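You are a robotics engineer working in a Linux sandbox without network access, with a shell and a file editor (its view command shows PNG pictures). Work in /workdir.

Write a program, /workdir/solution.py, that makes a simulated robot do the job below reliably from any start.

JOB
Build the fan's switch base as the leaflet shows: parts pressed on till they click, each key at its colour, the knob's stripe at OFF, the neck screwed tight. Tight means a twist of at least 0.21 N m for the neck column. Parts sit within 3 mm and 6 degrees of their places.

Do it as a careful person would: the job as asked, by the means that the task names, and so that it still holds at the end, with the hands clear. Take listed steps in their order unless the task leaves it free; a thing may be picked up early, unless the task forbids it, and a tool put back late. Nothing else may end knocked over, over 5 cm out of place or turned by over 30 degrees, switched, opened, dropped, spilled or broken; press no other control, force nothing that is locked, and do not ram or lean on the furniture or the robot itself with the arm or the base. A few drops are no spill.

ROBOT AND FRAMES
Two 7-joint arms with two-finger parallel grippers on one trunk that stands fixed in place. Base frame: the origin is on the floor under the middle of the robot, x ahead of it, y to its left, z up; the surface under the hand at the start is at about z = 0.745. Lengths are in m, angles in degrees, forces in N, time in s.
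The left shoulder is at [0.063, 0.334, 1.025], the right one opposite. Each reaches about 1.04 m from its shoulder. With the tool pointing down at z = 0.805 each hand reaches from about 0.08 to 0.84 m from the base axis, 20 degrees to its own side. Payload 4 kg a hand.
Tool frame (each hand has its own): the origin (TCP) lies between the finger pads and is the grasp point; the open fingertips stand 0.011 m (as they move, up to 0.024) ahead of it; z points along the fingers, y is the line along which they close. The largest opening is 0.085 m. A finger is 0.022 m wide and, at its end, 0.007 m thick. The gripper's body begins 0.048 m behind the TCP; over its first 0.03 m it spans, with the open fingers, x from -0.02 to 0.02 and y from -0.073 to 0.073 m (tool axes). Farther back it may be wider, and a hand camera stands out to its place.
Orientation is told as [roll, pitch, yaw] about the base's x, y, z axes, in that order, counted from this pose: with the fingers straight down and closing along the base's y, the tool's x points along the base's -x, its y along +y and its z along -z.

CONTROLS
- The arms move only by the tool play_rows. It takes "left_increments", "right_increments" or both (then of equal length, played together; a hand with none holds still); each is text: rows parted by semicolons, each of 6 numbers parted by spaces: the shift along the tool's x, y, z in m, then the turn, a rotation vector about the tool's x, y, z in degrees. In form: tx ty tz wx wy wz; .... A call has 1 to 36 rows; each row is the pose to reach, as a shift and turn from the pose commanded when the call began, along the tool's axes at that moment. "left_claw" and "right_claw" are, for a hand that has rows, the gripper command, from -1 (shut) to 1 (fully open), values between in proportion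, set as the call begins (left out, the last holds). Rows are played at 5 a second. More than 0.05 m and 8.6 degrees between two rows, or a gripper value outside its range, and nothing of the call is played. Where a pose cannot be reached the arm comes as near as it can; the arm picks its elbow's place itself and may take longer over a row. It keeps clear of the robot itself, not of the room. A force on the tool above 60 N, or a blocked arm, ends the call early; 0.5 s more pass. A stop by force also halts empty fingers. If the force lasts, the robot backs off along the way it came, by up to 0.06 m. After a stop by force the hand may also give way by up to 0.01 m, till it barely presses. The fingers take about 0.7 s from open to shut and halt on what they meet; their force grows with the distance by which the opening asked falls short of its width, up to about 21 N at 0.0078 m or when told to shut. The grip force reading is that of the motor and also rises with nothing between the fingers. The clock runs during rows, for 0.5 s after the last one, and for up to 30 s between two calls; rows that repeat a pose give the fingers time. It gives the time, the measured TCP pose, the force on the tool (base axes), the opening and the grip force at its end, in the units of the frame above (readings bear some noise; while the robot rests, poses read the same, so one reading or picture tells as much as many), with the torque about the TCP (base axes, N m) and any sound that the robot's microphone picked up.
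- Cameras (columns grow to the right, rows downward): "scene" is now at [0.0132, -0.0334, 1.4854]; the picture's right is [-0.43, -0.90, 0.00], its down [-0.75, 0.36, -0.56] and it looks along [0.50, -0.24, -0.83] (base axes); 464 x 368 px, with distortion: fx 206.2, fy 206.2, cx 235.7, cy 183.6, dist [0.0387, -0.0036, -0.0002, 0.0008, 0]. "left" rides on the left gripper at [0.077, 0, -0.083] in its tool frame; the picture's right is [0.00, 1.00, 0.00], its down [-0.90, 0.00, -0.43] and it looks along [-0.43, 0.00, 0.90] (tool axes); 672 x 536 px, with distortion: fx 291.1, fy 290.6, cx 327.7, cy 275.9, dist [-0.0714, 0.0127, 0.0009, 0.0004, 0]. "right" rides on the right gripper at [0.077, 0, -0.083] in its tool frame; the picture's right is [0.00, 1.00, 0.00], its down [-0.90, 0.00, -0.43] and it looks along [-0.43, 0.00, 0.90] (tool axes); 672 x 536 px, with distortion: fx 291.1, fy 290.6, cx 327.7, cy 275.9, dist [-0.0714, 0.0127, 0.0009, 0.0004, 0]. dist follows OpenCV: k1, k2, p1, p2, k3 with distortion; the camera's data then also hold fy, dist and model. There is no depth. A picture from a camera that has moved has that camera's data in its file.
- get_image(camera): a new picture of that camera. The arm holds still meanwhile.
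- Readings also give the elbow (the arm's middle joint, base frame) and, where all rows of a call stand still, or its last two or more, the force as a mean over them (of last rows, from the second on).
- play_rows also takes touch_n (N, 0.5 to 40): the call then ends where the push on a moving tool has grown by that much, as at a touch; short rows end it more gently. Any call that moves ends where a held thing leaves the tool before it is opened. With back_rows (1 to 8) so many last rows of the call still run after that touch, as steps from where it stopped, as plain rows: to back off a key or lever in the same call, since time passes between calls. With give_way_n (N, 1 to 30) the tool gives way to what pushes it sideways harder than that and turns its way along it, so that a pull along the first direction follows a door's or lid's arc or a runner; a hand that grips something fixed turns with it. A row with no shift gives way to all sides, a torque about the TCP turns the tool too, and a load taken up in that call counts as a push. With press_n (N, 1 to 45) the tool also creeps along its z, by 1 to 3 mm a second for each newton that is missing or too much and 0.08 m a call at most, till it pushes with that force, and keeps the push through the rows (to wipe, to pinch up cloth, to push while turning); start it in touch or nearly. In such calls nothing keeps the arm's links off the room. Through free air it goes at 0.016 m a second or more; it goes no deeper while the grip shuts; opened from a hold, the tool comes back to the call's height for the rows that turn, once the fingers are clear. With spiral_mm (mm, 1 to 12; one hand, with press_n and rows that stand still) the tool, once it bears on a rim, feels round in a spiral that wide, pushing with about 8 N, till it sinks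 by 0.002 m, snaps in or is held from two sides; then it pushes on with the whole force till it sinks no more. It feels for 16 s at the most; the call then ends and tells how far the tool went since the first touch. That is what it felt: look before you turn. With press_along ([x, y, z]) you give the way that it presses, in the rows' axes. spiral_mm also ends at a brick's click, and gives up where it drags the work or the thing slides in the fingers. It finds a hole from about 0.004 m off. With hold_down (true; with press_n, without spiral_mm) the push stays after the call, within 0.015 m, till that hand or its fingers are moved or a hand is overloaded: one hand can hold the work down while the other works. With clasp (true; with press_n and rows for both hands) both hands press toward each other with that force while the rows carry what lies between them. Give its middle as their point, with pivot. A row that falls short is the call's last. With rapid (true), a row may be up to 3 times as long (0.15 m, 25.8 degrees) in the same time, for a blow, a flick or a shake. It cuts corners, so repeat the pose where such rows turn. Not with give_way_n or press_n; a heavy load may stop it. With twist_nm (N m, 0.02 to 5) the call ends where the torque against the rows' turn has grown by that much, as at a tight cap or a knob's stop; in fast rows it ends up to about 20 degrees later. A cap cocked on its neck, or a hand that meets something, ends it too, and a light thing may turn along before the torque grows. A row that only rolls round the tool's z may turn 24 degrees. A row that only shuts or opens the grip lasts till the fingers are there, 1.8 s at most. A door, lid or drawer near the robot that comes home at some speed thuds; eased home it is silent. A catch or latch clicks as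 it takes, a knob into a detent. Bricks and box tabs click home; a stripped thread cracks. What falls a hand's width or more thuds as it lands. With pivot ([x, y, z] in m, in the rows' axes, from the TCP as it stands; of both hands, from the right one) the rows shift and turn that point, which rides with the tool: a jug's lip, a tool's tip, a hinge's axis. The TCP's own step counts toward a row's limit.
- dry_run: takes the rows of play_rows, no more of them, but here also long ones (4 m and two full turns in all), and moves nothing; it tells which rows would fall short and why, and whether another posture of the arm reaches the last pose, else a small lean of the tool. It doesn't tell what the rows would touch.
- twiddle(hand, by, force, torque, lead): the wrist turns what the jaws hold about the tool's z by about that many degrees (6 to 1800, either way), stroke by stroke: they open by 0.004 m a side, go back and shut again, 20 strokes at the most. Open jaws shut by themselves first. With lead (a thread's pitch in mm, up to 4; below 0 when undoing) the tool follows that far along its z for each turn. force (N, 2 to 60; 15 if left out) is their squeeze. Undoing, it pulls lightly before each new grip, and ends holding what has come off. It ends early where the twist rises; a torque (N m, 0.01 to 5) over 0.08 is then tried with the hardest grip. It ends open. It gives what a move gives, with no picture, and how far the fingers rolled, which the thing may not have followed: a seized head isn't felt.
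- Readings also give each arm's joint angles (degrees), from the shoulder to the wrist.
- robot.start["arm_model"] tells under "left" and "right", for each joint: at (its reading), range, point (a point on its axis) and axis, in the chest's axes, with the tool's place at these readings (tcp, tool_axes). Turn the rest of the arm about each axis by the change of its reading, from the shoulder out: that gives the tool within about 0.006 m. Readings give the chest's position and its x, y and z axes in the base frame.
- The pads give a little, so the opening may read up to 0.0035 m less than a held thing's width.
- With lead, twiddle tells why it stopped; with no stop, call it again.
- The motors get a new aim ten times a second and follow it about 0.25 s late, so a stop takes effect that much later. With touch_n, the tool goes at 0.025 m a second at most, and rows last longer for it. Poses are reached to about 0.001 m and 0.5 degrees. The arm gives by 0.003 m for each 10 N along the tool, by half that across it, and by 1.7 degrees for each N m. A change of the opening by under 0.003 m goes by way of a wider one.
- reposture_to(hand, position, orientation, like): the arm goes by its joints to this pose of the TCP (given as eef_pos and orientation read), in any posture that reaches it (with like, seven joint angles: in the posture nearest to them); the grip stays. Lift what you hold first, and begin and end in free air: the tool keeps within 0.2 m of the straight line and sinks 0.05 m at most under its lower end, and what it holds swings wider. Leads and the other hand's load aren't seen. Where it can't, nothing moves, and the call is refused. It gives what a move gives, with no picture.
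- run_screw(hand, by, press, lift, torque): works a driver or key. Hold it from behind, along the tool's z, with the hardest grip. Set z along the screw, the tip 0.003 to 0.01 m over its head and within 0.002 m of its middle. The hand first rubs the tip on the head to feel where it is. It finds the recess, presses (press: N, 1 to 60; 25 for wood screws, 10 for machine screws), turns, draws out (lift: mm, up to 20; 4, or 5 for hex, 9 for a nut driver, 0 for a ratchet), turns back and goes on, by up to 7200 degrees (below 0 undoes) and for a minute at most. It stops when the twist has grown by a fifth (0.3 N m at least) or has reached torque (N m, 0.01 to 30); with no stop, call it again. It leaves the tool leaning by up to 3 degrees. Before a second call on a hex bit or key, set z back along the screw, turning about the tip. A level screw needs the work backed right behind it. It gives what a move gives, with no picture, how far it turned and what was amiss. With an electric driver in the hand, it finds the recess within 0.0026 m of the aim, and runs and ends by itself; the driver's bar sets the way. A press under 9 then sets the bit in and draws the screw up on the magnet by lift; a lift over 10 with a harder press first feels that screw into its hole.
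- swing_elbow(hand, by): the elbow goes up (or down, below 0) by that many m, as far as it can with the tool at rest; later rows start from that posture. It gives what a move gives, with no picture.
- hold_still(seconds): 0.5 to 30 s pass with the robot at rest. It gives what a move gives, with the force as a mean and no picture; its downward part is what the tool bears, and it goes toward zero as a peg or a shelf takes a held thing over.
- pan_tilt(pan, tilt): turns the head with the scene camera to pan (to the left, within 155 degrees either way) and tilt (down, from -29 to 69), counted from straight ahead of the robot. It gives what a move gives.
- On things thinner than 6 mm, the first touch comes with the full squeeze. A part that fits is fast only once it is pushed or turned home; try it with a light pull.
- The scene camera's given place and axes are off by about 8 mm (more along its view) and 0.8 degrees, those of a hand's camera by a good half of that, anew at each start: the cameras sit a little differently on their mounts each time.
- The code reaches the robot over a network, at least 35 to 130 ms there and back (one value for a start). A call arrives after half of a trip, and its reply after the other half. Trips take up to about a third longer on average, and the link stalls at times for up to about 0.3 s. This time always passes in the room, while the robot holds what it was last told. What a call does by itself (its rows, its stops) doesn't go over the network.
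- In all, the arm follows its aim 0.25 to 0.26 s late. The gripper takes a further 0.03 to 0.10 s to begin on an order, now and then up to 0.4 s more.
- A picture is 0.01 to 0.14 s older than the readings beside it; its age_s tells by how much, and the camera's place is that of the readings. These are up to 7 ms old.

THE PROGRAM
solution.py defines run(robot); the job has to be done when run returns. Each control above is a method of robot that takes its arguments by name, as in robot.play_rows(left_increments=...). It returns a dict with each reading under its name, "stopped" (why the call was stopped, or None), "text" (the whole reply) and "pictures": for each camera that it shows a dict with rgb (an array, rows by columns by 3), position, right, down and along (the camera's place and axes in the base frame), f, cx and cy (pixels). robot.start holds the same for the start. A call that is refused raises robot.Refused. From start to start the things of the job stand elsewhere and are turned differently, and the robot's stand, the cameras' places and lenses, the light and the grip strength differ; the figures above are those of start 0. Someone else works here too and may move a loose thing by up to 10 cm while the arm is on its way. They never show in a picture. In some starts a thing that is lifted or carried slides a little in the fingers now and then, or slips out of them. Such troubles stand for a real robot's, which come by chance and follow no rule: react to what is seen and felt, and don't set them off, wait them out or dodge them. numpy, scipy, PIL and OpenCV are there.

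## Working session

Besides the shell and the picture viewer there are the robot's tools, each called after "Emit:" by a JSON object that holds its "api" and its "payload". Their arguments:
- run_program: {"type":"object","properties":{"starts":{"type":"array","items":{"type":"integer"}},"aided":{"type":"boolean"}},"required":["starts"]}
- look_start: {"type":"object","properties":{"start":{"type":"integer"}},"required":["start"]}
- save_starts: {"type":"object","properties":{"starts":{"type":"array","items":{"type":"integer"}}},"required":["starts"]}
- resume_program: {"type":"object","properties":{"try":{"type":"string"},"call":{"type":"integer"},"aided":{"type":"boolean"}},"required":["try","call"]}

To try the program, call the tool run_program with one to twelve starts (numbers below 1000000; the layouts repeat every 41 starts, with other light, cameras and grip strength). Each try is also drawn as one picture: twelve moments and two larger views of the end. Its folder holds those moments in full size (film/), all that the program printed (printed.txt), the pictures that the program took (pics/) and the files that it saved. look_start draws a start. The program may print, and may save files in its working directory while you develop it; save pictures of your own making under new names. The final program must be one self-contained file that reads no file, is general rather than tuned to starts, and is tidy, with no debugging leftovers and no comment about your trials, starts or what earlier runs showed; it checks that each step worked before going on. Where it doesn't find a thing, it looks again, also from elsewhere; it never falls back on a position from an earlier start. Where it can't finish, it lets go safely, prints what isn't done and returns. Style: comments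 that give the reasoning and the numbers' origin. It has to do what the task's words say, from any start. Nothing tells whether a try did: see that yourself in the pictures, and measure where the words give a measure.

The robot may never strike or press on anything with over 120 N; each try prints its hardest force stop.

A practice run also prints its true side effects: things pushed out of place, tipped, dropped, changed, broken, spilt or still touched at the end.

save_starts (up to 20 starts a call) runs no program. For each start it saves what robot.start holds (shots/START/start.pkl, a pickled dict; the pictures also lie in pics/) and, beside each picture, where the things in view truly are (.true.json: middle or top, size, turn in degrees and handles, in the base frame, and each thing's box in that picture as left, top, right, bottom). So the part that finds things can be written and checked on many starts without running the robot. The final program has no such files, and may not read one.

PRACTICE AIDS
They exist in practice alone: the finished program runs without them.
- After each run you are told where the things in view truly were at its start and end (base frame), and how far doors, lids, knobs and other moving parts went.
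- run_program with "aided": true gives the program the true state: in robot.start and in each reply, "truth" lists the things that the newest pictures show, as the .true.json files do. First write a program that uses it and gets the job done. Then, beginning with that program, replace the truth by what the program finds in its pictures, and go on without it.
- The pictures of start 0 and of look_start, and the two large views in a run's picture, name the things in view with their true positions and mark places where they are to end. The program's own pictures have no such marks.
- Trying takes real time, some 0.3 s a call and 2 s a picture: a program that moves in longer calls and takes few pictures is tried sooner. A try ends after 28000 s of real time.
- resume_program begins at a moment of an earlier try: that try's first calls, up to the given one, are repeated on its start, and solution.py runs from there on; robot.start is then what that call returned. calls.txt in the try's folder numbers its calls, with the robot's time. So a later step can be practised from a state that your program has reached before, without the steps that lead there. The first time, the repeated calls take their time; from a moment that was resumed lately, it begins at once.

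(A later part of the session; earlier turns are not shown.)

```bash
cd /workdir; ls; ls src dev runs | head -120; wc -l src/*
```

```text
dev
pics
runs
shots
solution.py
src
start0
dev:
L
base.py
build.py
c1.py
c2.py
c3.py
c4.py
cases
cases.py
collect.py
colours.pkl
dbg.py
drift.py
drops.py
edit.py
explore1.py
explore2.py
explore3.py
g1.py
lib.py
m1.py
m2.py
m3.py
m4.py
m5.py
mfit.py
mount20.pkl
mount31.pkl
mounts.pkl
o1.txt
o2.txt
p1.py
p2.py
p3.py
pall.sh
par.sh
proto1.py
proto2.py
proto3.py
proto4.py
proto5.py
proto6.py
proto7.py
proto_lib.py
reach.py
rec.py
replay.py
s1.py
s2.py
s3.py
s34.py
s4.py
sheet.py
state.py
t34.py
t_ast.py
t_foot.py
t_hop.py
t_side.py
tail.py
truth.py
v.png
v1.png
v2.png
v3.png

runs:
002_start1
005_start0
006_start0
007_start20
007_start31
008_start23
009_start34
010_start34
011_start34
012_start34
013_start34
014_start34
015_start34
016_start34
017_start11
017_start12
017_start13
017_start16
017_start20
017_start22
017_start25
017_start26
017_start30
017_start31
017_start7
017_start9
018_start0
019_start33
019_start37
019_start39
020_start33
021_start66
021_start67
021_start71
021_start72
022_start72
023_start33
023_start72
024_start67
025_start67
026_start67
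027_start67
028_start67
029_start67
030_start46
030_start50
030_start52
030_start71
031_start44
031_start54

src:
    10 src/00_head.py
   257 src/10_geometry.py
    92 src/20_models.py
   174 src/30_view.py
   322 src/40_scene.py
    73 src/45_parts.py
   281 src/50_hand.py
   253 src/60_plan.py
   516 src/70_job.py
  1978 total
```

```bash
cd /workdir; cat src/70_job.py
```

```text
# ----------------------------------------------------------------------------------------------
# Keeping track of the bench
# ----------------------------------------------------------------------------------------------
SHIFTED = (3, 3, 0, 0, 0, 2)        # how far off a guess of the foot's pose may be, see `fit`
FOOT_SEEN = 0.42                    # the share of its edges: a true fit finds 0.45 to 0.8, one off along an axis under 0.4


class Lookout:
    """Moves the working hand about and keeps the scene up to date from its pictures."""

    def __init__(self, hand, parts):
        self.hand = hand
        self.foot, self.leaflet = Thing("foot", FOOT), Thing("leaflet", LEAFLET)
        self.loose = sorted(parts, key=lambda part: -np.prod(part.shape.hi - part.shape.lo))     # a big thing, once found, explains look-alikes on it
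        self.scene = Scene(self.foot, [self.leaflet] + self.loose)

    def go(self, goal, opening=None):
        hand = self.hand
        rows = route(hand, Room(self.scene, hand.load), goal, max(hand.width, opening or 0))
        hand.set_elbow_for(rows)
        hand.move(rows, opening)

    def picture_from(self, T):
        self.go(T, None if self.hand.load else OPEN)
        return self.hand.picture()

    def look(self, place, size, side=0, left_out=()):
        """A picture of a place, a little aslant; `side` is how far round from the robot's side."""
        sight = leaning(heading(place - self.hand.shoulder) + side, 30 if side else 15)
        return self.picture_from(viewpoint(self.hand, self.scene, place, size, sight, left_out))

    def survey(self, offset=0):
        """Six overlapping pictures of the whole bench, from above the leaflet's height."""
        views = []
        for radius, distance, lean, bearings in ((0.46, 0.38, 0, (-28, 8, 44)), (0.8, 0.4, 24, (34, 6, -22))):
            for bearing in np.add(bearings, offset):
                place = np.r_[self.hand.shoulder[:2], TABLE] + turn(EZ, bearing) @ EX * radius
                views.append(self.picture_from(viewing(place, distance, tool_axes(180 + bearing, leaning(bearing, lean)))))
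        return views

    def get_bearings(self):
        """Find everything. The foot's many edges, seen from four sides, also tell how the camera
        sits on the hand, which takes the error of later fits from about 6 mm down to 0.5."""
        hand, scene, foot = self.hand, self.scene, self.foot
        for offset in (0, 9, -9):
            hand.mount_error = np.eye(4)
            views = self.survey(offset)
            places = at_height(grid((0.4, -0.7), (0.9, 0.05), 0.005), TABLE).reshape(-1, 3)        # mostly bare wood
            hand.wood = np.median(np.vstack([look_up(v.rgb, v.project(places))[v.shows(v.project(places))] for v in views]), 0)
            T = scene.search(Thing("foot", FOOT_HULL, period=180), views)[0]
            if T is None:
                continue
            T = pose(np.r_[T[:2, 3], TABLE + BOARD_THICKNESS], turn(EZ, heading(T[:3, 0])))
            for yaw, lean, distance in ((95, 22, 0.25), (170, -18, 0.25), (265, 22, 0.25), (225, -10, 0.22)):
                views.append(self.picture_from(viewing(T[:3, 3] + 0.02 * EZ, distance, tool_axes(yaw, leaning(yaw, lean)))))
            T = fit(FOOT_HULL, T, views, (16, 12, 8, 5, 3, 3), (20, 20, 0, 0, 0, 10), tint="teal", calibrate=hand)[0]
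            T = max((fit(FOOT, T @ pose(R=turn(EZ, yaw)), views[6:], (2,), (1, 1, 0, 0, 0, 1)) for yaw in (0, 180)), key=lambda f: f[1])[0]
            T, share = fit(FOOT, T, views, (2, 2, 1.5, 1.5, 1.5, 1.5), (10, 10, 0, 0, 0, 5), calibrate=hand)
            if share > 0.45:
                break
        else:
            raise Trouble("the foot is not to be found")
        foot.T, hand.rack = T, RACK + T[:3, 3] * [1, 1, 0]
        scene.board = fit(BOARD, shifted(T, -BOARD_THICKNESS * EZ), views, (4, 3, 2), (10, 10, 0, 0, 0, 3))[0]
        self.leaflet.T = scene.find_leaflet(foot, views)
        self.search_missing(views)
        scene.map_bench(views)

    def search_missing(self, views):
        for part in self.loose:
            if part.T is None:
                T, merit = self.scene.search(part, views)
                part.T = T if merit > FOUND - 0.1 else None         # a close look has the last word

    def spot(self, part, views):
        """Find a part anew in these close pictures, the last being the newest. Says whether it lies as
        was thought; its pose becomes None if it is not there at all."""
        scene, before = self.scene, part.T
        T, merit = scene.search(part, views, part.middle, 0.012)
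        if T is not None and score(scene.evidence(part, views[-1:]), T[None])[0] < UNSURE + 0.1:
            merit = 0
        newest = views if part.astray else views[-1:]
        if merit < SURE and (wider := scene.search(part, newest, part.middle, 0.13))[1] > merit + 0.05:
            (T, merit), views = wider, newest
        part.T = part.right_way_round(scene.measure(part, T, views), views) if merit > FOUND else None
        return part.T is not None and part.apart(before) < 0.004

    def check_others(self, view, busy):
        """Someone may have moved a part: drop those that this picture shows to be gone, and seek them in it."""
        for part in self.loose:
            if part is not busy and part.T is not None and score(self.scene.evidence(part, [view]), part.T[None])[0] < 0.15:
                T, merit = self.scene.search(part, [view], part.middle, 0.13)
                part.T = T if merit > FOUND else None

    def find(self, part):
        """Look at a part from near by, seeking it ever farther if it is not where it was. Gives the pictures:
        one will do for a part on the bench, but the height and slant of a stray one take three."""
        last = None if part.T is None else part.T.copy()
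        for side, size, offset in ((0, 0, None), (0, 0.13, None), (90, 0.1, None), (-90, 0.1, None), (0, 0, 0), (0, 0, 12), (0, 0, -12)):
            if offset is not None:
                self.search_missing(self.survey(offset))
            elif size and last is not None:
                part.T = last
                self.spot(part, [self.look(part.middle, size, side, [part])])
            for _ in range(2):
                if part.T is not None:
                    aimed_at = part.middle
                    views = [self.look(aimed_at, part.shape.radius, side + more, [part]) for more in (100, -100, 0)[0 if part.astray else 2:]]
                    self.check_others(views[-1], part)
                    self.spot(part, views)
                    if part.T is not None and np.linalg.norm(part.middle - aimed_at) < 0.04:
                        return views
            part.T = None
        raise Trouble("it is not to be found")

    def fit_foot(self, views, T, shape=None, left_out=None):
        """The foot stands loose and shifts as parts go in. Its edges run only 3 mm apart, so the fit is begun
        from several places round T, and in doubt from ever more along each of its axes. Gives the pose and
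        the share of its edges that were found."""
        shape, hiding = shape or self.foot.shape, self.scene.hiding(self.foot, T, self.hand.load, left_out)
        line = 3 * MM * np.arange(-8, 9)[:, None]
        for offsets in (np.vstack([[0, 0], circle(3 * MM, n=6)]), line * [1, 0], line * [0, 1], line * [1, 0], line * [0, 1]):
            T = max((fit(shape, T @ pose(np.r_[xy, 0]), views, (3, 2), SHIFTED, hiding) for xy in offsets), key=lambda f: f[1])[0]
            T, share = fit(shape, T, views, (2, 1.5, 1.5), SHIFTED, hiding)
            if share > FOOT_SEEN + 0.08:
                break
        return T, share

    def track_foot(self, view):
        """Fit the foot in this close picture; in doubt, seek it from higher up. Says whether the close fit holds."""
        foot = self.foot
        T, share = self.fit_foot([view], foot.T)
        if share > FOOT_SEEN:
            foot.T = T
            return True
        self.hand.slide(0.07 * EZ)
        for side in (0, 90, -90):
            views, starts = [self.look(foot.middle, 0.15, side, [foot])], [foot.T]
            if (T := self.scene.search(foot, views, foot.middle, 0.13)[0]) is not None:
                starts.append(pose(np.r_[T[:2, 3], self.scene.floor(T[:2, 3])], turn(EZ, heading(T[:3, 0]))))
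            T, share = max((self.fit_foot(views, start) for start in starts), key=lambda f: f[1])
            if share > FOOT_SEEN:
                close, share = self.fit_foot([view], T)
                agreed = share > 0.25 and gap(close, T) < 0.003
                foot.T = close if agreed else T
                return agreed
        raise Trouble("the foot is not to be found")

    def add_to_foot(self, part, seat):
        self.foot.shape = self.foot.shape.joined(part.shape, seat)
        if part.shape is PANEL:
            self.foot.tint, self.scene.deck = "white", seat[2, 3] + 8.8 * MM
        self.loose.remove(part)
        self.scene.things.remove(part)


# ----------------------------------------------------------------------------------------------
# The job
# ----------------------------------------------------------------------------------------------
CLICK_FORCES = (12, 16)     # N. Parts click at 8 to 12 N, and slide in the fingers from about 19
TIGHT = (0.28, 0.28, 0.28, 0.25, 0.23)      # N m: a third above the 0.21 asked, about what the pads can pass on
PITCH = 1.25                # mm, of the neck's thread


class Job:
    """The right hand reaches everything, so it does all the work and the left keeps out of its way."""

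    def __init__(self, robot):
        readings = dict(robot.start)
        self.hand, self.idle = Hand(robot, "right", readings), Hand(robot, "left", readings)
        self.inside, self.keys, self.outside = make_parts()
        self.to_do = self.inside + self.keys + self.outside
        self.lookout = Lookout(self.hand, self.to_do)
        self.scene, self.foot, self.go = self.lookout.scene, self.lookout.foot, self.lookout.go
        self.landmarks, self.held_width = None, 0.0         # how the held part looked, and how wide it was, when taken

    def build(self):
        for hand in (self.idle, self.hand):         # first up, over anything that may be on the bench
            if hand.aim[2, 3] < 1.04:
                hand.slide((1.05 - hand.aim[2, 3]) * EZ, 0.04)
        self.idle.move(route(self.idle, Room(self.scene), pose((0.3, 0.42, 1.1), tool_axes(80)), OPEN))
        self.lookout.get_bearings()
        for part in self.inside:
            self.assemble(part)
        self.read_key_places()
        outer = [key for key in self.keys if self.levers(key)]
        for part in outer:
            self.assemble(part)
        self.click_together(outer)
        for part in [key for key in self.keys if key not in outer] + self.outside:
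            self.assemble(part)

    def assemble(self, part):
        """Take a part and fit it. Each time it is put down for a better grasp, or lost, is one try."""
        for _ in range(16):
            try:
                grasp = self.take(part)
                if grasp.seat is not None and self.seat(part, grasp):
                    if self.finish(part, grasp.seat):
                        self.to_do.remove(part)
                    self.lookout.add_to_foot(part, grasp.seat)
                    return
                self.put_down(part, grasp.rest)
            except Trouble as trouble:
                print(f"{part.name}: {trouble}")
                self.back_off()
        raise Trouble(f"the {part.name} could not be fitted")

    # --- taking and putting down ---
    def take(self, part):
        hand, lookout = self.hand, self.lookout
        views = lookout.find(part)
        for _ in range(3):          # a last look from just above it, as it may have been moved meanwhile
            grasp = choose_grasp(hand, self.scene, part, self.foot.T)
            up = grasp.way_up(part.T) * self.rise_over(part, grasp.at(part.T), grasp.opening)
            self.go(hand.drawn_in(shifted(grasp.at(part.T), up)), grasp.opening)
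            views = views[-3:] + [hand.picture()]
            if lookout.spot(part, views):
                break
            if part.T is None or part.apart(hand.aim @ inv(grasp.tool), up) > 0.02:
                raise Trouble("it is no longer where it was")
        else:
            raise Trouble("it is not clear how it lies")
        T = grasp.at(part.T)
        over = hand.drawn_in(shifted(T, 0.8 * up))
        hand.play(between(hand.aim, over, 0.004) + between(over, T, 0.004), touch_n=4)
        miss = apply(inv(T), hand.pose[:3, 3])
        if np.linalg.norm(miss) > 3.5 * MM:
            raise Trouble("the fingers met something on their way down")
        hand.set_opening(0)
        if not -0.004 < hand.width - grasp.grip.width < (0.035 if grasp.skew else 0.003):
            hand.set_opening(grasp.opening)
            raise Trouble("the fingers did not close on its faces")
        # The fingers centre it between them; along their faces it stays as far off as they landed.
        hand.load, hand.held_at = part, shifted(inv(grasp.tool), -apply(inv(T), hand.pose[:3, 3]) * [1, 0, 1])
        part.astray, self.held_width = True, hand.width
        self.note_hold()
        hand.slide(0.025 * EZ, 0.01)
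        return grasp

    def rise_over(self, part, T, opening):
        """How far the hand must rise from T for its fingertips to be well above the part."""
        tips = apply(T, np.c_[rectangle(-0.011, 0.011, -opening / 2, opening / 2), np.full(4, fingertip(opening))])
        return max(apply(part.T, part.shape.corners)[:, 2].max() - tips[:, 2].min() + 0.012, 0.03)

    def release(self, part):
        """Open as wide as there is room for, and leave the part the way the fingers came."""
        hand, room = self.hand, Room(self.scene, part)
        opening = next((w for w in np.minimum(hand.width + np.array([0.014, 0.009, 0.006]), OPEN) if room.beside(hand.pose, w) > MM), hand.width + 0.0045)
        hand.let_go(opening)
        hand.slide(unit(EZ - hand.aim[2, 1] * hand.aim[:3, 1]) * self.rise_over(part, hand.aim, opening), 0.012)

    def put_down(self, part, rest):
        hand = self.hand
        if self.lower_to(shifted(choose_rest(hand, self.scene, part, rest), 0.010 * EZ)):
            hand.feel(-0.032 * EZ, 2, 0.002)
        self.release(part)
        part.astray = False

    def lower_to(self, T):
        """Carry the held part to there. It may slide down the fingers on the way, so it comes in
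        high and goes the last stretch by feel. Says whether it got there untouched."""
        hand = self.hand
        self.go(hand.drawn_in(shifted(T, 0.025 * EZ)))
        return not hand.play([hand.drawn_in(T) for T in between(hand.aim, T, 0.003)], touch_n=3)

    def back_off(self):
        """After trouble: get clear, and put down what is still held."""
        hand = self.hand
        try:
            hand.play(between(hand.aim, shifted(hand.aim, np.clip(TABLE + 0.18 - hand.aim[2, 3], 0.002, 0.04) * EZ), 0.008))
            if hand.load:
                self.put_down(hand.load, UPRIGHT)
        except Trouble:
            if hand.load:           # no better place: set it down on whatever is below
                hand.feel(-0.15 * EZ, 2, 0.004)
                self.release(hand.load)

    # --- fitting ---
    def seat(self, part, grasp):
        """Bring the held part down into its place. False if it is better put down and taken anew."""
        hand = self.hand

        def over_seat(height, aside=0.0):
            return shifted(self.foot.T @ grasp.seat @ inv(hand.held_at), height * EZ + aside * self.foot.T[:3, 1])

        for _ in range(3):
            # The panel would hide the foot from above its place, so the look is taken from before it.
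            T, room = over_seat(part.catch + 0.010, -0.13 * (part.shape is PANEL)), Room(self.scene, part)
            while part.shape is PANEL and room.free(T, hand.width, part, hand.held_at) < 0.01:
                T = shifted(T, 0.01 * EZ)
            if not self.lower_to(T) or abs(hand.width - self.held_width) > 2.5 * MM:
                hand.held_at = shifted(hand.held_at, 0.015 * EZ)        # it has slid off its faces, or the foot was moved
                hand.slide(0.025 * EZ, 0.005)
                self.lookout.track_foot(hand.picture())
                return False
            view = hand.picture()
            if not self.check_hold(view):
                return False
            if self.lookout.track_foot(view):
                if gap(hand.aim, over_seat(part.catch + 0.010)) > 0.008:
                    self.go(over_seat(part.catch + 0.008))
                if self.insert(part, over_seat):
                    return True
                hand.slide((part.catch + 0.010) * EZ, 0.003)
        return False

    def note_hold(self):
        """While the part still lies as it was found, note where its edges show: a point on either side
        of each, in tool axes, and the colour step between the two."""
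        hand = self.hand
        view = hand.picture().with_load()
        _, points, rate, offset, strength = match_edges(view, hand.load.shape, hand.pose @ hand.held_at, 2.5)
        pixel = rate / (rate ** 2).sum(1, keepdims=True)
        pairs = np.array([points + (offset + side)[:, None] * pixel for side in (-0.7, 0.7)])[:, strength > 0.4]
        self.landmarks = apply(inv(hand.pose), pairs), colour_step(view, pairs[:, None])[0], hand.held_at

    def check_hold(self, view):
        """See whether those edges have moved. A part that has slid a little along the fingers is allowed
        for; says False if it has turned in them or slid far. A slide along the line of sight hardly shows,
        so for a key, with its narrow socket, little is too far."""
        hand = self.hand
        pairs, before, hand.held_at = self.landmarks
        ways = np.array(list(itertools.product(range(-3, 4), np.arange(0, 14, 0.5), (0, -2, 2, -4, 4, -7, 7, -10, 10, -15, 15))))
        pad = (fingertip(hand.width) - 0.008) * EZ
        slides = np.array([shifted(turned(np.eye(4), turn(EY, a), pad), [x * MM, 0, z * MM]) for x, z, a in ways])
        kept = np.minimum(colour_step(view, np.array([place_all(hand.pose @ slides, side) for side in pairs])), before) / (before + 3)
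        merit = kept.sum(1) * (1 - np.abs(ways) @ [0.015, 0.002, 0.008])         # weight draws a part down, and seldom aside
        best, still = merit.argmax(), np.abs(ways).sum(1).argmin()
        if merit[best] < merit[still] + 3 + 0.04 * len(before):
            return True
        hand.held_at = slides[best] @ hand.held_at
        return abs(ways[best, 2]) < 3 and np.hypot(*ways[best, :2]) < (2 if hand.load in self.keys else 7)

    def sink(self, part, over_seat):
        """Lower the part by feel. Where it lands on a rim, the hand feels round for the way in; that
        must not be done to a part that is in, as it would drag the foot along."""
        hand = self.hand
        down = 0.0075 if part.shape is NECK else 0.003      # the neck comes to rest on its thread, 4.5 mm up

        def height():
            return hand.pose[2, 3] - over_seat(0)[2, 3]

        start = over_seat(part.catch + 0.005)
        hand.play(between(hand.aim, start, 0.002) + [start], touch_n=2.5)
        for _ in range(3):
            if not hand.feel(-(height() + 0.006) * EZ, 2.5, 0.002) and not hand.clicks:
                return False
            if height() < down or hand.clicks:
                return True
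            if height() > part.catch + 0.006:
                return False
            if not hand.play([hand.aim] * 4, press_n=8, spiral_mm=3) and height() > down + 0.0012:
                return False
            if height() < down + 0.0012 or hand.clicks:
                return True
        return False

    def peck(self, part, over_seat):
        """Lower a key or the knob. Feeling round sideways may spring the part below out of its catches, so
        from a rim it is lifted and set down anew, at the likeliest spot that no landing has ruled out.
        The aim is good to about 1.2 mm, and a chamfer draws the part in from about as far."""
        hand, seat = self.hand, over_seat(0)
        spots = at_height(grid((-4, -4), (4.1, 4.1), 0.25), 0.0) * MM
        chance = np.exp(-(spots ** 2).sum(2) / (2 * (1.2 * MM) ** 2))
        over, rim, deepest = (part.catch + 0.003) * EZ, 0.0, np.inf
        for _ in range(16):
            lifted, start = shifted(hand.aim, max(seat[2, 3] + over[2] - hand.aim[2, 3], 0) * EZ), shifted(seat, over)
            rows = [lifted] + between(lifted, start, 0.002) + between(start, shifted(start, -(over[2] + 0.006) * EZ), 0.001)
            stopped = hand.play(rows, touch_n=3.5)          # with what the late stop adds, still short of the 8 N that click
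            landed = (hand.pose - seat)[:3, 3]
            if not stopped or landed[2] > part.catch + 0.006:
                return False
            if landed[2] < max(0.003, rim - 0.7 * part.catch):
                return True
            rim = max(rim, landed[2])
            if landed[2] < deepest - 0.3 * MM:      # on the chamfer, perhaps: push again from here
                over, deepest = landed, landed[2]
            else:
                ruled_out = max(1.1 * MM - (rim - landed[2]), 0.4 * MM)
                chance *= 1 - 0.97 * np.exp(-(np.abs(spots - landed)[..., :2].max(2) / ruled_out) ** 4)
                over, deepest = spots.reshape(-1, 3)[cv2.GaussianBlur(chance, (0, 0), 2).argmax()] + (rim + 0.002) * EZ, rim
        return False

    def levers(self, part):
        """An outer key, pressed by itself, levers the switch block out of its catches."""
        return part in self.keys and abs(part.seat[0]) > 0.03

    def insert(self, part, over_seat):
        """Lower the held part and push it home. False if it has to be lifted off again: after a pop, only
        a push through a part that is still loose takes the one below back into its catches."""
        hand, hand.clicks = self.hand, 0
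        rides = part in self.keys or part.shape is KNOB
        clicks = 1 + (rides and hand.sprung)
        if not (self.peck if rides else self.sink)(part, over_seat):
            return False
        if part.shape is NECK or self.levers(part):
            return True
        self.push(CLICK_FORCES[:1] if part.button is None else CLICK_FORCES, clicks)
        return part.button is None or not (hand.clicks and hand.sprung)

    def finish(self, part, seat):
        """Let go of the part and see that it is in: by its click, or else in a picture. Says whether it is done with."""
        hand = self.hand
        if part.shape is NECK:
            return self.screw(part)
        self.release(part)
        clicked = hand.clicks and not hand.sprung and not self.levers(part)
        if not clicked or part.shape is KNOB:
            self.inspect(part, seat)
        if not clicked and part.button is not None and not self.levers(part):
            self.press_home(part, seat)
        return not self.levers(part)

    def push(self, forces, clicks):
        """Push down, harder each time, till so many clicks were heard. The arm gives 0.55 mm for each newton."""
        hand = self.hand
        for force in forces:
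            more = force - max(hand.reading("force")[2], 0)         # a call that ran out of rows leaves its push on
            if hand.clicks < clicks and more > 1:
                hand.feel(-(0.005 + 0.00055 * more) * EZ, more, 0.0012)

    def press(self, tips, opening, forces, clicks):
        """Push with the fingertips at this pose in the foot's frame."""
        hand = self.hand
        T = self.foot.T @ shifted(tips, fingertip(opening) * EZ)
        self.go(shifted(T, 0.03 * EZ))
        hand.move(between(hand.aim, shifted(T, 0.028 * EZ), 0.01) * 3, opening)
        hand.move(between(hand.aim, shifted(T, 0.006 * EZ), 0.008))
        hand.feel(-0.012 * EZ, 1.5, 0.001)
        self.push(forces, clicks)
        hand.slide(0.035 * EZ, 0.012)

    def press_home(self, part, seat):
        """Click a part in with the shut fingertips, which can push harder than a grip holds."""
        hand, hand.clicks = self.hand, 0
        for forces in ((16, 20), (20, 26), (26,)):
            self.press(pose(apply(seat, part.button), self.foot.T[:3, :3].T @ hand.aim[:3, :3]), 0.0, forces, 1)
            if hand.clicks and not hand.sprung:
                return
            self.inspect(part, seat)
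        raise Trouble("it does not click")

    def click_together(self, keys):
        """The outer keys were only set on. Pressed at once, one under each fingertip, they have no leverage
        on the block. Should it spring out all the same, the next key takes it home again."""
        hand, hand.clicks = self.hand, 0
        tops = [key.seat + key.button for key in keys]
        clicks = len(keys) + hand.sprung
        for tips, opening in ((np.mean(tops, 0), 0.080), (np.mean(tops, 0), 0.080), (tops[0], 0.0), (tops[1], 0.0)):
            self.press(pose(tips, tool_axes(-90)), opening, (20, 26, 32) if opening else CLICK_FORCES, clicks)
            if hand.clicks >= len(keys):
                self.to_do = [part for part in self.to_do if part not in keys]
                return
            self.lookout.track_foot(hand.picture())

    def screw(self, neck):
        """Turn the neck down its thread, some four turns, and say whether it came tight. One call manages
        about two turns. Should the pads slip before the first torque is reached, a lower one will do."""
        hand, turned_by, tight = self.hand, 0, False
        neck.T, hand.load = hand.pose @ hand.held_at, None
        for torque in TIGHT:
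            reply = hand.call("twiddle", hand=hand.name, by=max(1700 - turned_by, 200), force=30, torque=torque, lead=1.2 * PITCH)
            turned_by += reply["fingers rolled"]
            if "twist" in (reply["stopped"] or ""):
                if tight := turned_by > 900:
                    break
                hand.call("twiddle", hand=hand.name, by=-60, force=30)      # too soon: ease a crossed thread
        hand.aim = hand.pose
        hand.set_opening(0.045)
        hand.slide(self.rise_over(neck, hand.aim, hand.width) * EZ, 0.012)
        return tight

    def inspect(self, part, seat):
        """A picture from where the hand is: the part has to be in its place in the foot."""
        view = self.hand.picture()
        T, share = self.lookout.fit_foot([view], self.foot.T, self.foot.shape.joined(part.shape, seat), part)
        self.foot.T = T if share > FOOT_SEEN else self.foot.T
        part.T, edges = self.scene.refine(part, self.foot.T @ seat, [view], (3, 2, 1.5), (2, 2, 0, 0, 0, 3))
        colours = score(self.scene.evidence(part, [view]), part.T[None])[0]         # says nothing where it is of the foot's colour
        if colours < FOUND and (colours < 0.2 or edges < 0.35) or part.apart(self.foot.T @ seat) > 0.003:
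            raise Trouble("it is not in its place")

    def read_key_places(self):
        """Each key goes above the patch of its colour on the panel."""
        places = np.array([(x, COLOUR_MARK_Y, 38.8) for x in KEY_PLACES]) * MM
        spots = places[:, None] + at_height(grid((-8, -2), (9, 3), 2).reshape(-1, 2), 0.0) * MM
        for side in (0, 60, -60):
            view = self.lookout.look(apply(self.foot.T, places.mean(0)), 0.08, side, [self.foot])
            if self.lookout.track_foot(view):
                pixels = view.project(apply(self.foot.T, spots))
                match = np.array([(look_up(view.tint(key.tint), pixels) / 255 * view.shows(pixels)).mean(1) for key in self.keys])
                order = max(itertools.permutations(range(4)), key=lambda order: match[range(4), order].sum())
                if np.sort(match[range(4), order])[1] > 0.5:        # three clear patches settle the fourth
                    for key, i in zip(self.keys, order):
                        key.seat[0] = places[i, 0]
                    return
        raise Trouble("the colours on the panel cannot be read")

    def withdraw(self):
        """Leave the work with the hand empty and well clear of it."""
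        if self.hand.load:
            self.back_off()
        self.go(pose(self.hand.shoulder + [0.4, -0.12, 0], tool_axes(170)), OPEN)


def run(robot):
    job = Job(robot)
    for step in (job.build, job.withdraw):
        try:
            step()
        except Trouble as trouble:
            print(f"Stopped: {trouble}.")
    print("Not fitted: " + ", ".join(part.name for part in job.to_do) + "." if job.to_do else "The switch base is built.")
```

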